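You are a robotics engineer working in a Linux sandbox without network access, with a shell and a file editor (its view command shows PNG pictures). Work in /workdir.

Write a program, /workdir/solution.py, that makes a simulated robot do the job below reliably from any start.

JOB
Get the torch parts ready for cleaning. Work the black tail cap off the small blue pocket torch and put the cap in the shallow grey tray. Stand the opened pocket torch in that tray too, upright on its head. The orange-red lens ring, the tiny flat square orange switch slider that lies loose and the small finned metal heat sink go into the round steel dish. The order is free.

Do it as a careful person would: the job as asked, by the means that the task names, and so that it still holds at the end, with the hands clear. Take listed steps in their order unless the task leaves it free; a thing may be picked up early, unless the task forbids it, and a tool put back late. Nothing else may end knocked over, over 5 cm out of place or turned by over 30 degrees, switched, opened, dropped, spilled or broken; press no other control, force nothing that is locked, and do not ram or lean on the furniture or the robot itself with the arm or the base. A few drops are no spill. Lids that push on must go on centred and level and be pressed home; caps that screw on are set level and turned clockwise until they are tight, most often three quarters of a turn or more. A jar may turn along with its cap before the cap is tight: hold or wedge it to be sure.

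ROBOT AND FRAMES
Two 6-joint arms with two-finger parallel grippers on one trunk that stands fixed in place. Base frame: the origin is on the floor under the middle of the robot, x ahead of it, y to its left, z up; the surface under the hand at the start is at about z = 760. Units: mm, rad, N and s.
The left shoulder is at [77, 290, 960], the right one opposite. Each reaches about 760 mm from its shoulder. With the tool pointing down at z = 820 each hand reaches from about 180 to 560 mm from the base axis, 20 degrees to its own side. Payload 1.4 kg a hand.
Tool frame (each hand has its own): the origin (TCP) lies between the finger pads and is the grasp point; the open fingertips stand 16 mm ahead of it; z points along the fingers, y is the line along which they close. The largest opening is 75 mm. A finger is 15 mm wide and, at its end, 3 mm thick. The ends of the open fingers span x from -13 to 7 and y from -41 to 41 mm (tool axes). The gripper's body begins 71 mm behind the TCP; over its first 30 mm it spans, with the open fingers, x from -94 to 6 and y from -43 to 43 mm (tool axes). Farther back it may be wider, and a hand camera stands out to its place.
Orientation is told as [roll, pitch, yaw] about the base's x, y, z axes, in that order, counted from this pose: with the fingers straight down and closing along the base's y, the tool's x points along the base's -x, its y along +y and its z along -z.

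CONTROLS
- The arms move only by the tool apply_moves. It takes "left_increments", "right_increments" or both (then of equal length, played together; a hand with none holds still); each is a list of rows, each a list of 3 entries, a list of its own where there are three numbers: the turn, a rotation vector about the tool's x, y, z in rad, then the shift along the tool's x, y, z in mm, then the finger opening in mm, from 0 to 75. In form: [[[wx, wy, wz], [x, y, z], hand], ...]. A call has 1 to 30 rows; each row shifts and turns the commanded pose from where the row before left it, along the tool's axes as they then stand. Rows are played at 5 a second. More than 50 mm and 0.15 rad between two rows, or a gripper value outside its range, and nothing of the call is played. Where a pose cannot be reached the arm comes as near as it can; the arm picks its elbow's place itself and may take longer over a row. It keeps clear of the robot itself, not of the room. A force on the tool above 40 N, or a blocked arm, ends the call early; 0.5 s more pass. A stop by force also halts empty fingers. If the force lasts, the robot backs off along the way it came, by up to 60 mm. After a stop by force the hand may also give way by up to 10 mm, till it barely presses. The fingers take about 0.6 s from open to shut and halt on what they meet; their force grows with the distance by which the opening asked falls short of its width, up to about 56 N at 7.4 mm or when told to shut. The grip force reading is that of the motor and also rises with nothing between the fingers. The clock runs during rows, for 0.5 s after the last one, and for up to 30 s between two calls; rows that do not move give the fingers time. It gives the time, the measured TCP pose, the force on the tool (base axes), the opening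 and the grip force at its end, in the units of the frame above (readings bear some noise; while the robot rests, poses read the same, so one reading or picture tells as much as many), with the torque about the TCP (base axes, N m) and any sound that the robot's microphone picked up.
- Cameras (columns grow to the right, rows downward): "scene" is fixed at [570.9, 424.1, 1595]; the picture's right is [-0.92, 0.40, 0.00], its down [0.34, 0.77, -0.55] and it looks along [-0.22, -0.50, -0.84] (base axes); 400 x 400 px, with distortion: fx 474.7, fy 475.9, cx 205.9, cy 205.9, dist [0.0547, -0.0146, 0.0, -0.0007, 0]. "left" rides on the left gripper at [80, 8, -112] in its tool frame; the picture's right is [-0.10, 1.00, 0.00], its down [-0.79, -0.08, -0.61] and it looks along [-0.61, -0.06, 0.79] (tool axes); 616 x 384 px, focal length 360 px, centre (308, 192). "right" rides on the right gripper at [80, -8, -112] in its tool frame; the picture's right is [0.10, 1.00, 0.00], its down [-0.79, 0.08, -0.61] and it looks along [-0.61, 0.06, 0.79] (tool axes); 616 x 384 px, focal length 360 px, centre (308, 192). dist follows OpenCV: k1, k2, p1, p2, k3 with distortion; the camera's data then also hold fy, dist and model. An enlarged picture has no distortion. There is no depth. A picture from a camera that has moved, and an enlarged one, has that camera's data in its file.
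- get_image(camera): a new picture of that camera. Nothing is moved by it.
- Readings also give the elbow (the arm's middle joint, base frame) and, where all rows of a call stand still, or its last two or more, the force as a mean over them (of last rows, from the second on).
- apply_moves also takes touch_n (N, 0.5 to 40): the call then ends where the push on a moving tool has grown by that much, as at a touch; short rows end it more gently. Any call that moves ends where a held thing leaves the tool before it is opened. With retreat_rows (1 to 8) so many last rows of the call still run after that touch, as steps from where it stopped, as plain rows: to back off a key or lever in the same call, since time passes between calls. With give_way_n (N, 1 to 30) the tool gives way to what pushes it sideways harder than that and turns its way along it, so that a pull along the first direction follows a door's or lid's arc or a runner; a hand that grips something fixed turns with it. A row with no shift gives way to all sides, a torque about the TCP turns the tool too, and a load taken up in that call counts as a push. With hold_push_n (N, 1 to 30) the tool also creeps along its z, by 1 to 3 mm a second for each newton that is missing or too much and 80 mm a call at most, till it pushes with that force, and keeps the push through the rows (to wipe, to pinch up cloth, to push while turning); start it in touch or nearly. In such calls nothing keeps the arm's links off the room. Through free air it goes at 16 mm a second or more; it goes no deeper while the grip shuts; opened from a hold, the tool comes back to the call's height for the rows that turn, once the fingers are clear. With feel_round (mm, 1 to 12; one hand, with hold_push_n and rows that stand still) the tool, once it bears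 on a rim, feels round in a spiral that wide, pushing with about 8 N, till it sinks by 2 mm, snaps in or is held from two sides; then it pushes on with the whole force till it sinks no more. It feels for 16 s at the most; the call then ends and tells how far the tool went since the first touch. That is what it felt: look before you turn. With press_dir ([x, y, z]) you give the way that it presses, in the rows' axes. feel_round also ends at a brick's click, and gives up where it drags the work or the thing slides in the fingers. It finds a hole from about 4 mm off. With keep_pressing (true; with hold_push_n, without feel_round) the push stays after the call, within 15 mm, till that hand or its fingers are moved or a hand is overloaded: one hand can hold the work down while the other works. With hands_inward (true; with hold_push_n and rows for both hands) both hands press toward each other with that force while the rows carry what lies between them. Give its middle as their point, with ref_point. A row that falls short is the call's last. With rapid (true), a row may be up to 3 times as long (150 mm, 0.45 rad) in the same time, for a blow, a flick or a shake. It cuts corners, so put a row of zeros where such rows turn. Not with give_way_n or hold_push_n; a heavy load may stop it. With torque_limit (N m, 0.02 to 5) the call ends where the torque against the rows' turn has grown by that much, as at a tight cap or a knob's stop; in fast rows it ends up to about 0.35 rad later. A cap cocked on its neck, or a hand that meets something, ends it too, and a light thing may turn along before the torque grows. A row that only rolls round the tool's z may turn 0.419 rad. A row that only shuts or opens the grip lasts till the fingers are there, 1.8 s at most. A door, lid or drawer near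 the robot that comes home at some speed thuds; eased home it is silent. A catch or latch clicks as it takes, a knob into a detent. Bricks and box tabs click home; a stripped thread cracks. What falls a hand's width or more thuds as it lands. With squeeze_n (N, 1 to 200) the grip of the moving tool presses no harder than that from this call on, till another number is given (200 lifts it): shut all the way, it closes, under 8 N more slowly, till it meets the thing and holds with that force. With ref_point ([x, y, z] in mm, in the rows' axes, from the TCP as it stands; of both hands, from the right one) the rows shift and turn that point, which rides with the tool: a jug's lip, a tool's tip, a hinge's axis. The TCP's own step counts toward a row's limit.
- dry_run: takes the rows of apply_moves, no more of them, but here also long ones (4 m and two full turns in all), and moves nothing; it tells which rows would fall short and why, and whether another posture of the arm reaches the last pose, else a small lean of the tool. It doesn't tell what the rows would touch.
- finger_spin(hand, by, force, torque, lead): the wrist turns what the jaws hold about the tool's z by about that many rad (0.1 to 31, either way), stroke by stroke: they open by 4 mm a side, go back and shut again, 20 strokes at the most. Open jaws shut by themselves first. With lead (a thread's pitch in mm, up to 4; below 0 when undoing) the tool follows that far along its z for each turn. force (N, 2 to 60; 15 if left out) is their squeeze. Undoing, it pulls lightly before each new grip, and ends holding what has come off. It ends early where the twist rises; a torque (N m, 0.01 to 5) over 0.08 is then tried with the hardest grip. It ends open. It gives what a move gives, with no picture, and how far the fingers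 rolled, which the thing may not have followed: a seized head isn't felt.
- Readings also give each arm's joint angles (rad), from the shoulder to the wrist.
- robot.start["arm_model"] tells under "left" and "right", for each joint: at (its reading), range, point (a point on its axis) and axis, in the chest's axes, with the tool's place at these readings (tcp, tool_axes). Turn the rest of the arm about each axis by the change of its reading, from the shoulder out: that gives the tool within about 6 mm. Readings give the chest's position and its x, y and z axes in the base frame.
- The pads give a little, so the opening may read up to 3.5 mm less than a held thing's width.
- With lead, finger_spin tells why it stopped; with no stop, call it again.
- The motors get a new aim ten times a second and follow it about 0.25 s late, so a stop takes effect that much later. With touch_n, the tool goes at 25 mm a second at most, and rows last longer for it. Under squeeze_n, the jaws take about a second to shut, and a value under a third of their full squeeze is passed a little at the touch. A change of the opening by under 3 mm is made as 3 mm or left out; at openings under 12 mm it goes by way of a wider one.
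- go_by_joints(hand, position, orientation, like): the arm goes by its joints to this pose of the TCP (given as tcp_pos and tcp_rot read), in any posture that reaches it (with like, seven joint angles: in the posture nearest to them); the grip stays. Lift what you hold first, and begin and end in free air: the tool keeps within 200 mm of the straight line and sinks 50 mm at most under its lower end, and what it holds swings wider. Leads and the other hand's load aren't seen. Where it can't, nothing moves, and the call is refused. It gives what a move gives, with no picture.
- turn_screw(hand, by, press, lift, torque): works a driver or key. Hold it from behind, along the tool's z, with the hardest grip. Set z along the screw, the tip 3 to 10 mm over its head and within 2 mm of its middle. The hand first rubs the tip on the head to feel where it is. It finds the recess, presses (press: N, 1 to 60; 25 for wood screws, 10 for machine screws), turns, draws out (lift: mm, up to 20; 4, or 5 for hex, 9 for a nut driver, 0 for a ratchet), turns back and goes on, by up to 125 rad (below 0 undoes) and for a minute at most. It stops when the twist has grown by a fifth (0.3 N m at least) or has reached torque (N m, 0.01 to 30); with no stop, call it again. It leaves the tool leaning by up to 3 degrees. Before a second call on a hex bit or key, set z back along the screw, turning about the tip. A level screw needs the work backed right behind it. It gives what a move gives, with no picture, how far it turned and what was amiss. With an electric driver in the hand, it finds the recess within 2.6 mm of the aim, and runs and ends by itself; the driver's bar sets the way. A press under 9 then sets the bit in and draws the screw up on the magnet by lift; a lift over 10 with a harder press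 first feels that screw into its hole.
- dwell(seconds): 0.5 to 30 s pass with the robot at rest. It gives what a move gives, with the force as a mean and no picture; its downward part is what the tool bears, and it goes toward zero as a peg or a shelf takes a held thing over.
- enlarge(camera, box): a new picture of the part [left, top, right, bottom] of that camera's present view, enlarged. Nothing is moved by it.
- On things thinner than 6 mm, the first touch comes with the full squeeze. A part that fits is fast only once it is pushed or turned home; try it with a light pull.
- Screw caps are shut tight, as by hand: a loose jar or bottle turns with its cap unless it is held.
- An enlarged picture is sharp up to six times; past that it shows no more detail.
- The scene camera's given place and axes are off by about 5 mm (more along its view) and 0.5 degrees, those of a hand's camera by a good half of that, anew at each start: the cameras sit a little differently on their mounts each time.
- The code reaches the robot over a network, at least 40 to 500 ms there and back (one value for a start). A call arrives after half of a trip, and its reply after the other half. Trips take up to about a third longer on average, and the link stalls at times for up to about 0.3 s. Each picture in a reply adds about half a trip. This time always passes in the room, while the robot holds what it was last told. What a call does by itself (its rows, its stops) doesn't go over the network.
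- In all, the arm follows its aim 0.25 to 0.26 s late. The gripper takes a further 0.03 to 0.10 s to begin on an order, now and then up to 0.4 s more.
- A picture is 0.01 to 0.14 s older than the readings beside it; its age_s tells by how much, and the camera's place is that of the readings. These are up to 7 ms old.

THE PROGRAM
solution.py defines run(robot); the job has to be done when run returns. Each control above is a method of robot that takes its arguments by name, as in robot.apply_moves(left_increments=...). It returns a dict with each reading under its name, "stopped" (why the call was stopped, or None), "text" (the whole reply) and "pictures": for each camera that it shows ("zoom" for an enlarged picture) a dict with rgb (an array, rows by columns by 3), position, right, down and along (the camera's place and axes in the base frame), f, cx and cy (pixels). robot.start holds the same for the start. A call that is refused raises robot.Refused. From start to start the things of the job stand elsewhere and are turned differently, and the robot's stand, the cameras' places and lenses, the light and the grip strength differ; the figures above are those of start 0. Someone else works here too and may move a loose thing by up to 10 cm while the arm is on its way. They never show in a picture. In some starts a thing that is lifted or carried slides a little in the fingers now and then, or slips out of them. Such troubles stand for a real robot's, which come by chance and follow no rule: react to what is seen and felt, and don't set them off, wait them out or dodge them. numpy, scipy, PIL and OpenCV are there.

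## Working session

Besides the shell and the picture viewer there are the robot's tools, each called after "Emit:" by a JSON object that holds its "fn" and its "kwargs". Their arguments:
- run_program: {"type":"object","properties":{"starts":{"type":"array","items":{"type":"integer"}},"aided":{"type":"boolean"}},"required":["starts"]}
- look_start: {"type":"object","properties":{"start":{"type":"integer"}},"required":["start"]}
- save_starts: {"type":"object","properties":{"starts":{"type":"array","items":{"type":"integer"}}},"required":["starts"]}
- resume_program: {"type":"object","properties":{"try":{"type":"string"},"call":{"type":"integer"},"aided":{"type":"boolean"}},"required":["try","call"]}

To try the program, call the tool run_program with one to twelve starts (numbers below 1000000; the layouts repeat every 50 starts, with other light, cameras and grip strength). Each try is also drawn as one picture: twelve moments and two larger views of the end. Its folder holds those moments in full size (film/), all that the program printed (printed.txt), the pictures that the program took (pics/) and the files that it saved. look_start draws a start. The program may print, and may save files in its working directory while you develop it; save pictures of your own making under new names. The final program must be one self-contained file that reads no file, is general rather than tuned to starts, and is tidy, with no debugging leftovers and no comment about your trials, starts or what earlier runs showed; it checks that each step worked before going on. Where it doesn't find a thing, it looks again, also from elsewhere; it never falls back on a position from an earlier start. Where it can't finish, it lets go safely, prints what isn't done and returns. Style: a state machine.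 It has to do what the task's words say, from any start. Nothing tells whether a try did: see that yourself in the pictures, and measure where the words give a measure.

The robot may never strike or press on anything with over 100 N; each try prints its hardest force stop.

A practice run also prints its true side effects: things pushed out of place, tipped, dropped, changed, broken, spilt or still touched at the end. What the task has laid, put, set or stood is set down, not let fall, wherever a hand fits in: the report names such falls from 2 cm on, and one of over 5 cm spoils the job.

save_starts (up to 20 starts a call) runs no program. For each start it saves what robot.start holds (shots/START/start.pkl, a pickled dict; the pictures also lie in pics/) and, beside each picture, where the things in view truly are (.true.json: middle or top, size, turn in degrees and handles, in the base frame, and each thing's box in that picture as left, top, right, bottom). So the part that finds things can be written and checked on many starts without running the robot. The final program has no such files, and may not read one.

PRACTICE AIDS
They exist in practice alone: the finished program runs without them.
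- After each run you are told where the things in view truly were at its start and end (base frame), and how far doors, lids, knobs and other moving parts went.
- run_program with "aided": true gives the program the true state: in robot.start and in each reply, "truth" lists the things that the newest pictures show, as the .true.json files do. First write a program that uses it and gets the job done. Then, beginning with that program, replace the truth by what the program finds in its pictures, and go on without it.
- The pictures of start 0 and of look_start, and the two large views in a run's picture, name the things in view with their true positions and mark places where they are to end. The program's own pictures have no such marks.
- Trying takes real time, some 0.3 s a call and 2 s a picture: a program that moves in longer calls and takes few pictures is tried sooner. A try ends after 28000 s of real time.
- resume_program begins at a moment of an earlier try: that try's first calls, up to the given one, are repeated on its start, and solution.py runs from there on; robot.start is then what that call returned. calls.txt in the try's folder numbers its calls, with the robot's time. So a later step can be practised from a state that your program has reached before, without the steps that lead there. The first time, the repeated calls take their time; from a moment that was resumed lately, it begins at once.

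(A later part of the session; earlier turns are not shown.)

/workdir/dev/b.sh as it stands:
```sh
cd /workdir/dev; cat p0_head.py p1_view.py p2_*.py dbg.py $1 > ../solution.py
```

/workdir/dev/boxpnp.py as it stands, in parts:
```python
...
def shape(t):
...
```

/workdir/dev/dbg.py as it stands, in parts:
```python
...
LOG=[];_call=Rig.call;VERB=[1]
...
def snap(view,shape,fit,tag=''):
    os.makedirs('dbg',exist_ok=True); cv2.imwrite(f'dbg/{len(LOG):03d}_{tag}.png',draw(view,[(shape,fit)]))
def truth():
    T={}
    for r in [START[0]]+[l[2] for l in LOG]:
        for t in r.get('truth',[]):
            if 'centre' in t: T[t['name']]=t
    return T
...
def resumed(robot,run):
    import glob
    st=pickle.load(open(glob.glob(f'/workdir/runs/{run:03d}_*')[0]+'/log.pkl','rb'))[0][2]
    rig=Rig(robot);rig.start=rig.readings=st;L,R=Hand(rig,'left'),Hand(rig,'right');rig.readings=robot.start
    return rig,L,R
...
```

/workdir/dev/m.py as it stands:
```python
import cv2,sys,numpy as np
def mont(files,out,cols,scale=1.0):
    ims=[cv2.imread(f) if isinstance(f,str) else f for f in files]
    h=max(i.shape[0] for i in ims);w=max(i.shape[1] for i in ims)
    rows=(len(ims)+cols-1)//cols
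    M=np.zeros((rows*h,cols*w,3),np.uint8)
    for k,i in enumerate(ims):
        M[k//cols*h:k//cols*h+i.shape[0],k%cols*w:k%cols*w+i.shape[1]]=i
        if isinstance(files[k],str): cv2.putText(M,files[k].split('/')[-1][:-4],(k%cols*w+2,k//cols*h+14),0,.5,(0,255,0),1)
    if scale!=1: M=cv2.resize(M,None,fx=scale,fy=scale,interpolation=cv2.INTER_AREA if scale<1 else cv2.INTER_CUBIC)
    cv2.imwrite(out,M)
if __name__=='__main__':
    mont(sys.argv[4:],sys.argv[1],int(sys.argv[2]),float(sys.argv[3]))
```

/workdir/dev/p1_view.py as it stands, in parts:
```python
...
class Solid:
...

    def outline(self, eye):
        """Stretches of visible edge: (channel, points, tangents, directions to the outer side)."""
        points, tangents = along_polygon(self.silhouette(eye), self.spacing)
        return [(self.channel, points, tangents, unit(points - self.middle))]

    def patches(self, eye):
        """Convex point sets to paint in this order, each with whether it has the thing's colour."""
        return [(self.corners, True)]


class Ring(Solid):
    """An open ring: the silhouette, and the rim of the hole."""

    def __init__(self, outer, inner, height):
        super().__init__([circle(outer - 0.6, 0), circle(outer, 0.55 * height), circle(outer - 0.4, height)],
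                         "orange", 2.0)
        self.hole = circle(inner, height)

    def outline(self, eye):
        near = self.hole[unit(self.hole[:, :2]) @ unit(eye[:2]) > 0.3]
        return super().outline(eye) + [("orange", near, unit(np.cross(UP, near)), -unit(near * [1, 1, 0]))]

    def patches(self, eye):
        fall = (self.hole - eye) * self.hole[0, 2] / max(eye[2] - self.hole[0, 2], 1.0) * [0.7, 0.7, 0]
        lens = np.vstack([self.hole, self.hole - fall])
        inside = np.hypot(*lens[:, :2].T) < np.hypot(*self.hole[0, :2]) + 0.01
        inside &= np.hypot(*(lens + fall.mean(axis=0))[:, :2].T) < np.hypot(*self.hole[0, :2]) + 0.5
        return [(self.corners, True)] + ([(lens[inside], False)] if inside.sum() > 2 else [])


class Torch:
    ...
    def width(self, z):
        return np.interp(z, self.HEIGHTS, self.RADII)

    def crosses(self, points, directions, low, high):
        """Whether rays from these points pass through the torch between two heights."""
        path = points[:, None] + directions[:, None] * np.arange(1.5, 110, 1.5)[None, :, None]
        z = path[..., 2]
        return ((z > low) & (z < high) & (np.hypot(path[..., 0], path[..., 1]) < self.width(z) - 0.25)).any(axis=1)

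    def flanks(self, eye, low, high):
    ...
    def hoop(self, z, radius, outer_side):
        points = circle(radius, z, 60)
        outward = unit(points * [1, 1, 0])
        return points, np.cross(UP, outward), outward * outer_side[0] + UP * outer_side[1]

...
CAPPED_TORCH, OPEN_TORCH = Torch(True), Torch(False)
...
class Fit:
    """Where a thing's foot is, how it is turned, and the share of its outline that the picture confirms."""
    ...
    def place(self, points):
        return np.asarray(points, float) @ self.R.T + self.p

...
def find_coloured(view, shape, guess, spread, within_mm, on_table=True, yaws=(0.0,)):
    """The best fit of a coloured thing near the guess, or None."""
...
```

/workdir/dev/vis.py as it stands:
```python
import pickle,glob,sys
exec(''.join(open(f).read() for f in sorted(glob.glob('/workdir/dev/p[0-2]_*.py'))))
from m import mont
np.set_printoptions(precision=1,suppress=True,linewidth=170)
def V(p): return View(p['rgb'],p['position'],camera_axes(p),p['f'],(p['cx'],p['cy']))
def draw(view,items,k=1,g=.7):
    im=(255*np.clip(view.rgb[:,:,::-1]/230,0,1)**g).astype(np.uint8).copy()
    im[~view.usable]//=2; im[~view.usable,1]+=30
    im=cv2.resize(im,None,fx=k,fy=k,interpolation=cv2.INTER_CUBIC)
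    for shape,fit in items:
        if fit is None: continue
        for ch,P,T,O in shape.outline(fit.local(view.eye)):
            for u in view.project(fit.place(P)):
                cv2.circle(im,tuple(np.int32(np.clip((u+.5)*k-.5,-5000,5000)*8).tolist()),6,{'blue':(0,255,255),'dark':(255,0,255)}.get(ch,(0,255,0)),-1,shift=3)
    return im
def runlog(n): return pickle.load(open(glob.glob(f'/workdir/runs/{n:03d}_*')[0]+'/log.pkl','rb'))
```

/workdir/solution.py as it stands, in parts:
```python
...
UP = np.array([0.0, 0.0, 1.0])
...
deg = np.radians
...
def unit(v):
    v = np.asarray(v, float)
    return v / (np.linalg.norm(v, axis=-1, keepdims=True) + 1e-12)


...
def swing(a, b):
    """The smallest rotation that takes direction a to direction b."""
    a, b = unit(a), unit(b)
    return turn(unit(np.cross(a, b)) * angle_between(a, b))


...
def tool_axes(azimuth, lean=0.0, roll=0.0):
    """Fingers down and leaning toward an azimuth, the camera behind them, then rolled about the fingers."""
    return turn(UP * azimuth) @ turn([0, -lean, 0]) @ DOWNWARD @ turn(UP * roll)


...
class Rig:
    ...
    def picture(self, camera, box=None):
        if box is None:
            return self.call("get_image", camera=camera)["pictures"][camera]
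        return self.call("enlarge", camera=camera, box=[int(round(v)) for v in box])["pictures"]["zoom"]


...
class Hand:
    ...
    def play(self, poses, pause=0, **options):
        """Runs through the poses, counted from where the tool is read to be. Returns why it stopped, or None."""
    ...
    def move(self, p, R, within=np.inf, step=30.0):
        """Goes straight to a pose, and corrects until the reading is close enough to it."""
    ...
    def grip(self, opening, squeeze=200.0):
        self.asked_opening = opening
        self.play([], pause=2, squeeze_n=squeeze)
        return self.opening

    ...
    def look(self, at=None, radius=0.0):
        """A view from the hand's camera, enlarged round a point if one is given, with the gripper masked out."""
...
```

```bash
cd /workdir/dev; ls ../runs
python3 - <<'E'
s=open('p1_view.py').read()
a=s.index("    def outline(self, eye):\n        blue =");b=s.index("    def patches(self, eye):\n        rings")
s=s[:a]+'''    def outline(self, eye):
        low, high = self.BLUE_FROM, self.BARREL_END
        parts = [("blue", self.flanks(eye, low + 1, high - 1), (low, high)),
                 ("blue", self.hoop(low, self.width(low), (0, -1)), None),
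                 ("blue", self.hoop(self.HEIGHTS[2], self.RADII[2], (1, 0)), (0, self.top))]
        if self.capped:
            parts += [("blue", self.hoop(high, self.RADII[-1], (0, 1)), None),
                      ("dark", self.flanks(eye, high + 1.5, self.top - 1), (0, self.top)),
                      ("dark", self.hoop(self.top - 0.3, self.RADII[-1] - 0.3, (0, 1)), (0, self.top))]
        stretches = []
        for channel, (points, tangents, outward), backdrop in parts:
            sight = unit(points - eye)
            keep = ~self.crosses(points, -sight, 0, self.top)
            if backdrop:
                keep &= ~self.crosses(points, sight, *backdrop)
            else:
                keep &= np.sum(unit(points * [1, 1, 0]) * sight, axis=1) < -0.15
            stretches.append((channel, points[keep], tangents[keep], outward[keep]))
        return stretches

'''+s[b:]
open('p1_view.py','w').write(s)
E
cat > e5.py <<'E'
def state(rig):
    T=truth();a,b=T['torch tail cap'],T['pocket torch']
    print('     cap',a['centre'],a['yaw'],a['tilt'],'torch',b['centre'],b['yaw'],b['tilt'],'d %.1f'%np.linalg.norm(np.array(a['centre'])-b['centre']),'dyaw',(a['yaw']-b['yaw'])%360,'q6',rig.readings['right_joint angles'][6])
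def see(hand,shape,guess,spread,on_table,tag,zoom=True):
    v=hand.look(guess.place(shape.middle),75) if zoom else hand.look()
    f=find_coloured(v,shape,guess,spread,40,on_table); snap(v,shape,f,tag)
    print(len(LOG),tag,None if f is None else (f.p,np.degrees(f.axis),round(float(f.support),2),'tool',hand.R.T@(f.place([0,0,79])-hand.p),np.degrees(hand.R.T@f.axis)))
    return f
def job(robot):
    rig,L,R=resumed(robot,6);L.asked_opening=R.asked_opening=0
    R.camera_shift=np.array([-6.3,-.1,5.7]);SA=[10,10,10,.2,.2,.2];CAP=np.array([-1,0,16.])
    t=Fit([461.4,-28,850.6],swing(UP,[-19.1,-33.5,42.4]))
    def about(t,roll):
        Q=tool_axes(deg(60),deg(40),roll);Q=swing(Q[:,2],-t.axis)@Q;return t.place([0,0,79])-Q@CAP,Q
    def roll(t,a,b):
        R.play([about(t,x) for x in np.linspace(a,b,int(abs(b-a)/.13)+2)[1:]])
    cur=0
    for i in range(10):
        R.grip(55);roll(t,cur,deg(90));R.move(*about(t,deg(90)),1.5)
        t=see(R,CAPPED_TORCH,t,SA,False,'a');state(rig)
        R.move(*about(t,deg(90)),1.2)
        R.grip(0,30)
        VERB[0]=2
        roll(t,deg(90),deg(-45));cur=deg(-45)
        p=R.p;R.move(R.p+t.axis*12,R.R);print('pull',(R.p-p)@t.axis);VERB[0]=1
        f=see(R,CAPPED_TORCH,t,SA,False,'pull');state(rig)
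        T=truth()
        if np.linalg.norm(np.array(T['torch tail cap']['centre'])-T['pocket torch']['centre'])>53: break
        R.move(R.p-t.axis*12,R.R)
    R.move(R.p+t.axis*30,R.R);see(R,OPEN_TORCH,t,SA,False,'off');state(rig);L.look();rig.picture('scene')
E
sh b.sh e5.py
```

```text
003_start0
004_start0
005_start0
006_start0
007_start0
008_start0
```

Emit:
{"fn": "resume_program", "kwargs": {"try": "006_start0", "call": 41, "aided": true}}

```text
start 0: the program ran to its end; ended at 137 s after 44 calls; force stops 0; side effects: pocket torch tipped; pocket torch/cap tipped; pocket torch is still touched; pocket torch/cap is still touched; picture: runs/009_start0/film.png
truly, at the start (base frame, mm): pocket torch middle [549.0, -33.0, 798.0], turned 179.0 degrees; parts tray top [455.0, -217.0, 764.0], turned -167.0 degrees; lens ring middle [390.0, 46.0, 765.0], turned 26.0 degrees; steel dish middle [531.0, 181.0, 781.0], turned 92.0 degrees; switch cap middle [480.0, 33.0, 761.0], turned 169.0 degrees; used heat sink middle [470.0, 100.0, 766.0], turned 70.0 degrees; parts tray middle [455.0, -217.0, 772.0], turned -167.0 degrees; torch tail cap middle [549.0, -33.0, 844.0], turned 179.0 degrees; pocket torch switch middle [549.0, -18.0, 802.0], slid to -0.0 (shut 0.0, open 6.0); treble knob middle [649.0, 102.0, 771.0], turned to 50.0 degrees (shut -135.0, open 135.0); bass knob middle [654.0, 83.0, 771.0], turned to -0.0 degrees (shut -135.0, open 135.0); volume knob middle [658.0, 64.0, 771.0], turned to 70.0 degrees (shut 0.0, open 270.0); stylus middle [620.0, -351.0, 764.0], turned 75.0 degrees
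truly, at the end (base frame, mm): pocket torch middle [447.0, -59.0, 875.0], turned -157.0 degrees; parts tray top [455.0, -217.0, 764.0], turned -167.0 degrees; lens ring middle [390.0, 46.0, 765.0], turned 26.0 degrees; steel dish middle [531.0, 181.0, 781.0], turned 92.0 degrees; switch cap middle [480.0, 33.0, 761.0], turned 169.0 degrees; used heat sink middle [470.0, 100.0, 766.0], turned 70.0 degrees; torch tail cap middle [418.0, -113.0, 946.0], turned -100.0 degrees; pocket torch switch middle [436.0, -50.0, 883.0], slid to -0.0 (shut 0.0, open 6.0); parts tray middle [455.0, -217.0, 772.0], turned -167.0 degrees; volume knob middle [658.0, 64.0, 771.0], turned to 70.0 degrees (shut 0.0, open 270.0); bass knob middle [654.0, 83.0, 771.0], turned to -0.0 degrees (shut -135.0, open 135.0); treble knob middle [649.0, 102.0, 771.0], turned to 50.0 degrees (shut -135.0, open 135.0); phone middle [701.0, -14.0, 764.0], turned -78.0 degrees; amplifier middle [707.0, 95.0, 770.0], turned 102.0 degrees; red clip jaw middle [730.0, -129.0, 767.0], turned to -0.0 degrees (shut 0.0, open 14.0); torch reflector middle [711.0, -207.0, 777.0], turned -58.0 degrees
truly, parts that move: pocket torch switch slides from 0 (shut) to 6 (open) mm: -0 at the start, -0 to -0 on the way, -0 at the end; treble knob turns from -135 (shut) to 135 (open) degrees: 50 at the start, 50 to 50 on the way, 50 at the end; bass knob turns from -135 (shut) to 135 (open) degrees: -0 at the start, -0 to -0 on the way, -0 at the end; volume knob turns from 0 (shut) to 270 (open) degrees: 70 at the start, 70 to 70 on the way, 70 at the end; red clip jaw turns from 0 (shut) to 14 (open) degrees: -0 at the start, -0 to -0 on the way, -0 at the end
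7 a (array([463.3, -31.5, 851.4]), array([-18.8, -33.7,  42.3]), 0.67, 'tool', array([-4.8, -2.3, 13.7]), array([ -0.2,   0. , -57.3]))
     cap [433.0, -80.0, 911.0] -157.0 41 torch [449.0, -55.0, 876.0] -157.0 41 d 45.9 dyaw 0.0 q6 0.946
  10 r [431.2 -88.2 919.7] F [5.1, 1.7, -0.2] T [-0.03, 0.08, -0.12] op 24.0 26.7  81.2 
  11 r [427.4 -92.5 923.2] F [4.6, 4.5, -2.5] T [-0.06, -0.11, -0.15] op 24.0 27.6  82.5 
pull 6.364425410650583
12 pull (array([457.4, -37.4, 852.3]), array([-18.1, -32.6,  43.5]), 0.74, 'tool', array([-0.9, -0.6, 15.7]), array([ -1.6,  -0.2, -57.3]))
     cap [430.0, -87.0, 915.0] -19.0 40 torch [446.0, -61.0, 879.0] -157.0 40 d 47.2 dyaw 138.0 q6 -1.253
19 a (array([459.8, -37.5, 852.9]), array([-18.7, -33.4,  42.6]), 0.76, 'tool', array([-1.3, -3.6, 10.1]), array([  0.1,   0.4, -57.3]))
     cap [431.0, -86.0, 913.0] -19.0 41 torch [447.0, -60.0, 878.0] -157.0 41 d 46.4 dyaw 138.0 q6 0.932
  25 r [426.1 -90.2 922. ] F [2.5, 0.2, 0.3] T [0.12, -0.06, -0.07] op 23.9 26.8  107.3 
  26 r [422.4 -95.4 925.9] F [4.6, 4.1, -3.1] T [-0.01, -0.13, -0.19] op 24.0 27.1  108.4 
pull 7.140250556611035
27 pull (array([453.2, -42. , 853.5]), array([-18.1, -32.4,  43.7]), 0.71, 'tool', array([ 0.9, -0.6, 16.1]), array([ -1.4,  -0. , -57.3]))
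     cap [426.0, -90.0, 916.0] 125.0 39 torch [442.0, -64.0, 879.0] -157.0 39 d 48.0 dyaw 282.0 q6 -1.262
32 a (array([459.3, -39.4, 853.6]), array([-19. , -33.5,  42.4]), 0.66, 'tool', array([-1.2, -0.4, 13.2]), array([  0.1,  -0.3, -57.3]))
     cap [429.0, -88.0, 913.0] 126.0 41 torch [446.0, -61.0, 877.0] -157.0 41 d 48.1 dyaw 283.0 q6 0.92
  38 r [427.9 -96.4 923.9] F [4.2, 1.0, -0.4] T [0.0, 0.08, -0.07] op 24.0 26.8  131.1 
  39 r [ 425.5 -100.3  935.4] F [4.9, 2.9, 0.0] T [-0.01, -0.04, -0.07] op 24.0 27.6  132.2 
pull 11.591244047252673
40 pull (array([456.2, -43.2, 855.8]), array([-19.1, -32.4,  43.2]), 0.49, 'tool', array([ 1.1,  4.5, 23.6]), array([ -1.3,  -0.8, -57.3]))
     cap [429.0, -94.0, 926.0] -99.0 42 torch [446.0, -60.0, 875.0] -157.0 41 d 63.6 dyaw 58.0 q6 -1.265
42 off (array([458.5, -25.4, 844. ]), array([-15.8, -37.1,  40.7]), 0.84, 'tool', array([-0.5,  2.2, 73. ]), array([  5.2,  -1.5, -57. ]))
     cap [418.0, -113.0, 946.0] -100.0 41 torch [447.0, -59.0, 875.0] -157.0 41 d 93.8 dyaw 57.0 q6 -1.297
```

```bash
cd /workdir; ls; ls dev runs; wc -l dev/*.py; cat dev/b.sh
```

```text
dev
pics
runs
shots
solution.py
start0
dev:
__pycache__
a.png
b.png
b.sh
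boxpnp.py
dbg.py
e1.py
e2.py
e3.py
e4.py
e5.py
hands.png
kin.py
lib0.py
m.py
mont.py
p0_head.py
p1_view.py
p2_hand.py
scene0.png
scene1.png
t.py
tab.py
vis.py

runs:
003_start0
004_start0
005_start0
006_start0
007_start0
008_start0
009_start0
   43 dev/boxpnp.py
   40 dev/dbg.py
   26 dev/e1.py
   11 dev/e2.py
   16 dev/e3.py
   58 dev/e4.py
   30 dev/e5.py
   35 dev/kin.py
   72 dev/lib0.py
   13 dev/m.py
   10 dev/mont.py
   71 dev/p0_head.py
  349 dev/p1_view.py
  203 dev/p2_hand.py
   13 dev/t.py
   11 dev/tab.py
   16 dev/vis.py
 1017 total
cd /workdir/dev; cat p0_head.py p1_view.py p2_*.py dbg.py $1 > ../solution.py
```

```bash
cd /workdir/dev; cat p0_head.py p1_view.py
```

```text
"""Get the torch parts ready for cleaning.

Poses are (position, rotation matrix) in the base frame, in mm and rad.
"""
import cv2
import numpy as np
from scipy import ndimage
from scipy.spatial.transform import Rotation

TABLE = 760.0
UP = np.array([0.0, 0.0, 1.0])
DOWNWARD = np.diag([-1.0, 1.0, -1.0])
deg = np.radians


class Trouble(Exception):
    """A step did not work out."""


# ---------------------------------------------------------------- geometry

def unit(v):
    v = np.asarray(v, float)
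    return v / (np.linalg.norm(v, axis=-1, keepdims=True) + 1e-12)


def turn(vector):
    """Rotation matrix of a rotation vector."""
    return cv2.Rodrigues(np.asarray(vector, float))[0]


def turn_vector(matrix):
    return Rotation.from_matrix(matrix).as_rotvec()


def swing(a, b):
    """The smallest rotation that takes direction a to direction b."""
    a, b = unit(a), unit(b)
    return turn(unit(np.cross(a, b)) * angle_between(a, b))


def angle_between(a, b):
    return float(np.arccos(np.clip(unit(a) @ unit(b), -1, 1)))


def heading(v):
    return float(np.arctan2(v[1], v[0]))


def level(azimuth):
    return np.array([np.cos(azimuth), np.sin(azimuth), 0.0])


def wrapped(angle, period=2 * np.pi):
    return (angle + period / 2) % period - period / 2


def circle(radius, z, count=48):
    a = np.linspace(0, 2 * np.pi, count, endpoint=False)
    return np.c_[radius * np.cos(a), radius * np.sin(a), np.full(count, float(z))]


def rounded_rectangle(length, width, radius, z):
    rim = circle(radius, z, 16) @ turn(UP * np.pi / 16).T
    return rim + np.sign(rim) * [length / 2 - radius, width / 2 - radius, 0]


def flat_distance(a, b):
    return float(np.hypot(a[0] - b[0], a[1] - b[1]))


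# ---------------------------------------------------------------- pictures

class View:
    """A colour-balanced picture with its pinhole camera and the pixels that may be used."""

    def __init__(self, rgb, eye, axes, f, centre, usable=None):
        self.eye, self.axes, self.f, self.centre = np.asarray(eye, float), axes, f, np.asarray(centre, float)
        self.usable = np.ones(rgb.shape[:2], bool) if usable is None else usable
        self.rgb = self.balanced(rgb.astype(np.float32))
        r, g, b = cv2.split(cv2.GaussianBlur(self.rgb, (0, 0), 0.8))
        grey = (r + g + b) / 3
        self.channels = {"orange": r - g, "blue": b - r, "dark": -25 * np.log(grey + 15),
                         "any": 50 * np.log(grey + 15)}
        self.grey = grey
        redness, blueness = (r - g) / (r + g + 30), (b - r) / (b + r + 15)
        self.colours = {"orange": (redness > 0.11) & (r - g > 1.2 * (g - b)) & self.usable,
                        "blue": (blueness > 0.2) & (blueness < 0.62) & (b > 1.2 * g) & (g > r) & self.usable}

    def balanced(self, rgb):
        """Scales the colours so that the light table top is a neutral grey of fixed brightness."""
        pixels = rgb[::3, ::3][self.usable[::3, ::3]]
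        if len(pixels) < 20:
            return rgb
        light = pixels.min(axis=1)
        low, high = np.percentile(light, [60, 90])
        white = np.median(pixels[(light >= low) & (light <= high)], axis=0) + 1
        return rgb * np.float32(160 / white)

    def project(self, points):
        seen = (np.asarray(points, float) - self.eye) @ self.axes
        return self.f * seen[..., :2] / np.maximum(seen[..., 2:], 1.0) + self.centre - 0.5

    def ray(self, pixel):
        xy = (np.asarray(pixel, float) + 0.5 - self.centre) / self.f
        return np.concatenate([xy, np.ones_like(xy[..., :1])], axis=-1) @ self.axes.T

    def at_height(self, pixel, z):
        ray = self.ray(pixel)
        return self.eye + ray * ((z - self.eye[2]) / np.minimum(ray[..., 2:], -1e-3))

    def pixels_per_mm(self, point):
        return self.f / max((np.asarray(point) - self.eye) @ self.axes[:, 2], 1.0)

    @staticmethod
    def sample(image, pixels):
        return ndimage.map_coordinates(image, [pixels[..., 1], pixels[..., 0]], order=1, cval=0.0)

    def shows(self, pixels):
        return ndimage.map_coordinates(self.usable, [pixels[..., 1], pixels[..., 0]], order=0, cval=False)

    def find_edges(self, pixels, outward, channel, reach):
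        """Offset and strength of the best edge within reach of each pixel, along its outward normal."""
        steps = np.arange(-int(reach) - 2, int(reach) + 3)
        line = pixels[:, None] + steps[None, :, None] * outward[:, None]
        sideways = (outward[:, ::-1] * [1, -1])[:, None]
        profile = sum(self.sample(self.channels[channel], line + k * sideways) for k in (-1.5, 0, 1.5)) / 3
        drop = profile[:, :-2] - profile[:, 2:]
        if channel == "any":
            drop = np.abs(drop)
        shown = self.shows(line)
        drop = drop * (shown[:, :-2] & shown[:, 2:])
        left, middle, right = drop[:, :-2], drop[:, 1:-1], drop[:, 2:]
        peaks = np.where((middle >= left) & (middle >= right), middle, 0)
        best = np.argmax(np.sqrt(np.maximum(peaks, 0)) * np.exp(-0.5 * (steps[2:-2] / reach) ** 2), axis=1)
        a, b, c = (m[np.arange(len(best)), best] for m in (left, middle, right))
        offset = steps[2:-2][best] + np.clip(0.5 * (c - a) / np.maximum(2 * b - a - c, 1e-6), -0.5, 0.5)
        strength = np.clip((peaks[np.arange(len(best)), best] - 3) / 7, 0, 1)
        return offset, strength, shown[:, len(steps) // 2]


def camera_axes(picture):
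    return Rotation.from_matrix(np.array([picture["right"], picture["down"], picture["along"]]).T).as_matrix()


# ---------------------------------------------------------------- shapes

def along_polygon(corners, spacing):
    """Evenly spread points on a closed polygon, with their tangents."""
    sides = np.roll(corners, -1, axis=0) - corners
    ends = np.r_[0, np.cumsum(np.linalg.norm(sides, axis=1))]
    places = np.arange(spacing / 2, ends[-1], spacing)
    side = np.searchsorted(ends, places) - 1
    tangents = unit(sides[side])
    return corners[side] + tangents * (places - ends[side])[:, None], tangents


class Solid:
    """A convex thing, given by its corner points over its foot; seen by its silhouette."""

    def __init__(self, corners, channel, spacing):
        self.corners, self.channel, self.spacing = np.vstack(corners), channel, spacing
        self.middle = np.array([0, 0, self.corners[:, 2].max() / 2])
        self.radius = float(np.linalg.norm(self.corners[:, :2], axis=1).max())

    def silhouette(self, eye):
        seen = (self.corners - eye) @ swing(UP, self.middle - eye)
        order = cv2.convexHull(np.float32(1000 * seen[:, :2] / np.maximum(seen[:, 2:], 1.0)), returnPoints=False)
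        return self.corners[order[:, 0]]

    def outline(self, eye):
        """Stretches of visible edge: (channel, points, tangents, directions to the outer side)."""
        points, tangents = along_polygon(self.silhouette(eye), self.spacing)
        return [(self.channel, points, tangents, unit(points - self.middle))]

    def patches(self, eye):
        """Convex point sets to paint in this order, each with whether it has the thing's colour."""
        return [(self.corners, True)]


class Ring(Solid):
    """An open ring: the silhouette, and the rim of the hole."""

    def __init__(self, outer, inner, height):
        super().__init__([circle(outer - 0.6, 0), circle(outer, 0.55 * height), circle(outer - 0.4, height)],
                         "orange", 2.0)
        self.hole = circle(inner, height)

    def outline(self, eye):
        near = self.hole[unit(self.hole[:, :2]) @ unit(eye[:2]) > 0.3]
        return super().outline(eye) + [("orange", near, unit(np.cross(UP, near)), -unit(near * [1, 1, 0]))]

    def patches(self, eye):
        fall = (self.hole - eye) * self.hole[0, 2] / max(eye[2] - self.hole[0, 2], 1.0) * [0.7, 0.7, 0]
        lens = np.vstack([self.hole, self.hole - fall])
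        inside = np.hypot(*lens[:, :2].T) < np.hypot(*self.hole[0, :2]) + 0.01
        inside &= np.hypot(*(lens + fall.mean(axis=0))[:, :2].T) < np.hypot(*self.hole[0, :2]) + 0.5
        return [(self.corners, True)] + ([(lens[inside], False)] if inside.sum() > 2 else [])


class Torch:
    """The pocket torch, as a profile turned about its axis: z runs from its head to its tail."""

    HEIGHTS = np.array([0.0, 12.0, 18.5, 32.0, 75.9, 76.0, 92.0])
    RADII = np.array([17.5, 17.2, 17.2, 11.8, 12.0, 12.35, 12.35])
    BLUE_FROM, BARREL_END, CAP_END = 12.0, 76.0, 92.0
    channel, radius, middle = "blue", 17.5, np.array([0, 0, 42.0])

    def __init__(self, capped):
        self.capped = capped
        self.top = self.CAP_END if capped else self.BARREL_END

    def width(self, z):
        return np.interp(z, self.HEIGHTS, self.RADII)

    def crosses(self, points, directions, low, high):
        """Whether rays from these points pass through the torch between two heights."""
        path = points[:, None] + directions[:, None] * np.arange(1.5, 110, 1.5)[None, :, None]
        z = path[..., 2]
        return ((z > low) & (z < high) & (np.hypot(path[..., 0], path[..., 1]) < self.width(z) - 0.25)).any(axis=1)

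    def flanks(self, eye, low, high):
        z = np.arange(low, high, 1.5)
        r, slope = self.width(z), self.width(z + 0.05) * 10 - self.width(z - 0.05) * 10
        cosine = (r - slope * (z - eye[2])) / max(np.hypot(*eye[:2]), 1e-6)
        z, r, slope, cosine = (np.tile(v[np.abs(cosine) < 1], 2) for v in (z, r, slope, cosine))
        azimuth = heading(eye) + np.arccos(cosine) * np.repeat([1, -1], len(z) // 2)
        outward = np.c_[np.cos(azimuth), np.sin(azimuth), np.zeros(len(z))]
        return outward * r[:, None] + UP * z[:, None], unit(outward * slope[:, None] + UP), outward

    def hoop(self, z, radius, outer_side):
        points = circle(radius, z, 60)
        outward = unit(points * [1, 1, 0])
        return points, np.cross(UP, outward), outward * outer_side[0] + UP * outer_side[1]

    def outline(self, eye):
        low, high = self.BLUE_FROM, self.BARREL_END
        parts = [("blue", self.flanks(eye, low + 1, high - 1), (low, high)),
                 ("blue", self.hoop(low, self.width(low), (0, -1)), None),
                 ("blue", self.hoop(self.HEIGHTS[2], self.RADII[2], (1, 0)), (0, self.top))]
        if self.capped:
            parts += [("blue", self.hoop(high, self.RADII[-1], (0, 1)), None),
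                      ("dark", self.flanks(eye, high + 1.5, self.top - 1), (0, self.top)),
                      ("dark", self.hoop(self.top - 0.3, self.RADII[-1] - 0.3, (0, 1)), (0, self.top))]
        stretches = []
        for channel, (points, tangents, outward), backdrop in parts:
            sight = unit(points - eye)
            keep = ~self.crosses(points, -sight, 0, self.top)
            if backdrop:
                keep &= ~self.crosses(points, sight, *backdrop)
            else:
                keep &= np.sum(unit(points * [1, 1, 0]) * sight, axis=1) < -0.15
            stretches.append((channel, points[keep], tangents[keep], outward[keep]))
        return stretches

    def patches(self, eye):
        rings = [circle(r, z, 24) for z, r in zip(self.HEIGHTS, self.RADII)]
        bands = [(np.vstack(rings[i:i + 2]), 0 < i < 4) for i in (0, 1, 2, 3) + ((5,) if self.capped else ())]
        return bands if eye[2] > self.middle[2] else bands[::-1]


class Fingertips:
    """The ends of both fingers, in the tool frame, at a given opening."""

    END, CORNER = 16.0, 5.0
    EDGE = np.array([[CORNER, 5.0, 4.0], [CORNER, 2.9, END - 0.8], [CORNER, 1.8, END], [CORNER, 0, END - 0.8],
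                     [CORNER - 11, 0, END - 0.8]])

    def __init__(self, opening):
        self.opening = opening

    def outline(self, eye):
        points, tangents = along_polygon(self.EDGE, 0.4)
        keep = np.abs(tangents @ unit(self.EDGE[0] - self.EDGE[-1])) < 0.999
        points, tangents = points[keep], tangents[keep]
        outward = points - self.EDGE.mean(axis=0)
        return [("dark", (points + [0, self.opening / 2, 0]) * side, tangents * side, outward * side)
                for side in ([1, 1, 1], [1, -1, 1])]


SLIDER = Solid([rounded_rectangle(14, 9, 0.8, 0.3), rounded_rectangle(14, 9, 0.8, 2.7)], "orange", 0.7)
RING = Ring(25.0, 22.0, 11.0)
CAPPED_TORCH, OPEN_TORCH = Torch(True), Torch(False)


# ---------------------------------------------------------------- fitting shapes to pictures

class Fit:
    """Where a thing's foot is, how it is turned, and the share of its outline that the picture confirms."""

    def __init__(self, p, R, support=0.0, shown=0.0):
        self.p, self.R, self.support, self.shown = np.asarray(p, float), R, support, shown

    def place(self, points):
        return np.asarray(points, float) @ self.R.T + self.p

    def local(self, point):
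        return (point - self.p) @ self.R

    @property
    def axis(self):
        return self.R[:, 2]

    @property
    def yaw(self):
        return heading(self.R[:, 0])


def edge_residuals(view, shape, fit, reach):
    """For the shape's outline: how far the picture's edges lie off, how clear they are, and the Jacobian."""
    found = []
    for channel, points, tangents, outward in shape.outline(fit.local(view.eye)):
        if len(points) == 0:
            continue
        places = fit.place(points)
        pixels = view.project(places)
        normal = unit(view.project(fit.place(points + 0.1 * tangents)) - pixels)[:, ::-1] * [1, -1]
        side = np.sum(normal * (view.project(fit.place(points + 0.1 * outward)) - pixels), axis=1)
        normal *= np.where(side < 0, -1, 1)[:, None]
        offset, strength, shown = view.find_edges(pixels, normal, channel, reach)
        seen = (places - view.eye) @ view.axes
        depth = np.maximum(seen[:, 2:], 1.0)
        slope = np.c_[normal, -np.sum(normal * seen[:, :2], axis=1, keepdims=True) / depth] @ view.axes.T
        slope *= view.f / depth
        found.append((offset, strength, shown, np.c_[slope, np.cross(places - fit.p, slope)]))
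    return [np.concatenate(column) for column in zip(*found)]


def refine(view, shape, guess, spread, reach_mm=4.0, prior=None):
    """Fits the shape's outline to the picture's edges.

    spread says how far the pose may lie from the prior: along x, y, z (mm), and about them (rad).
    """
    prior = prior or guess
    fit, stiffness = Fit(guess.p, guess.R), np.diag(1 / np.square(spread))
    scale = view.pixels_per_mm(guess.p)
    tolerance = max(1.0, 0.3 * scale)
    for reach in np.geomspace(max(reach_mm * scale, 3), 2 * tolerance + 1, 8):
        offset, strength, shown, jacobian = edge_residuals(view, shape, fit, reach)
        away = np.r_[fit.p - prior.p, turn_vector(fit.R @ prior.R.T)]
        step = np.zeros(6)
        for _ in range(4):
            weight = strength / (1 + ((offset - jacobian @ step) / (0.3 * reach)) ** 2)
            weight *= 30 / len(offset) / (0.12 * reach) ** 2
            step = np.linalg.solve(jacobian.T * weight @ jacobian + stiffness,
                                   jacobian.T * weight @ offset - stiffness @ away)
        fit = Fit(fit.p + step[:3], turn(step[3:]) @ fit.R)
    offset, strength, shown, _ = edge_residuals(view, shape, fit, 2 * tolerance + 1)
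    agreeing = (strength > 0.2) & (np.abs(offset) < 1.3 * tolerance)
    return Fit(fit.p, fit.R, agreeing[shown].sum() / max(shown.sum(), 1), shown.mean())


def painted(view, shape, fit):
    """The pixels where the shape's colour should show."""
    mask = np.zeros(view.usable.shape, np.uint8)
    for points, coloured in shape.patches(fit.local(view.eye)):
        hull = cv2.convexHull(np.int32(np.clip(view.project(fit.place(points)), -4000, 4000) * 8))
        cv2.fillConvexPoly(mask, hull, int(coloured), shift=3)
    return mask > 0


def colour_match(view, shape, fit):
    """Overlap, from 0 to 1, of the shape's colour as expected and as seen in and round it."""
    expected = painted(view, shape, fit) & view.usable
    margin = 2 * int(3 * min(view.pixels_per_mm(fit.p), 10)) + 3
    around = cv2.dilate(expected.astype(np.uint8), np.ones((margin, margin), np.uint8)) > 0
    seen = view.colours[shape.channel] & around
    return (seen & expected).sum() / max((seen | expected).sum(), 1)


def moved_to_pixel(view, shape, fit, pixel, on_table):
    """The fit shifted, over the table or across the view, so that its middle shows at the pixel."""
    middle = fit.place(shape.middle)
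    if on_table:
        place = view.at_height(pixel, middle[2])
    else:
        place = view.eye + unit(view.ray(pixel)) * np.linalg.norm(middle - view.eye)
    return Fit(fit.p + place - middle, fit.R)


def centred_on_colour(view, shape, fit, within_mm, on_table):
    """The fit shifted to where its painted shape covers most of its colour."""
    expected = painted(view, shape, fit)
    rows, columns = np.nonzero(expected)
    if len(rows) < 4:
        return fit
    reach = int(min(within_mm * view.pixels_per_mm(fit.p), 150)) + 1
    evidence = np.pad(np.float32(view.colours[shape.channel]) - np.float32(0.4) * view.usable, reach)
    top, bottom, left, right = rows.min(), rows.max() + 1, columns.min(), columns.max() + 1
    score = cv2.matchTemplate(evidence[top:bottom + 2 * reach, left:right + 2 * reach],
                              np.float32(expected[top:bottom, left:right]), cv2.TM_CCORR)
    shift = np.array(cv2.minMaxLoc(score)[3]) - reach
    return moved_to_pixel(view, shape, fit, view.project(fit.place(shape.middle)) + shift, on_table)


def find_coloured(view, shape, guess, spread, within_mm, on_table=True, yaws=(0.0,)):
    """The best fit of a coloured thing near the guess, or None."""
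    count, _, stats, middles = cv2.connectedComponentsWithStats(np.uint8(view.colours[shape.channel]))
    seeds = [guess]
    for i in 1 + np.argsort(-stats[1:count, cv2.CC_STAT_AREA])[:40]:
        seed = moved_to_pixel(view, shape, guess, middles[i], on_table)
        if np.linalg.norm(seed.p - guess.p) < within_mm and min(np.linalg.norm(seed.p - s.p) for s in seeds) > 6:
            if 0.15 < stats[i, cv2.CC_STAT_AREA] / max(painted(view, shape, seed).sum(), 1) < 4:
                seeds.append(seed)
    best, best_score = None, 0.0
    for seed in seeds:
        for yaw in yaws:
            start = Fit(seed.p, seed.R @ turn(UP * yaw))
            start = centred_on_colour(view, shape, start, 20, on_table)
            if colour_match(view, shape, start) < 0.2:
                continue
            fit = refine(view, shape, start, spread, min(5.0, shape.radius / 3))
            fit = refine(view, shape, fit, spread, min(2.0, shape.radius / 6), start)
            match = colour_match(view, shape, fit)
            score = (match + fit.support) * min(fit.shown + 0.4, 1)
            if match > 0.45 and fit.support > 0.4 and fit.shown > 0.35 and score > best_score:
                best, best_score = fit, score
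    return best
```

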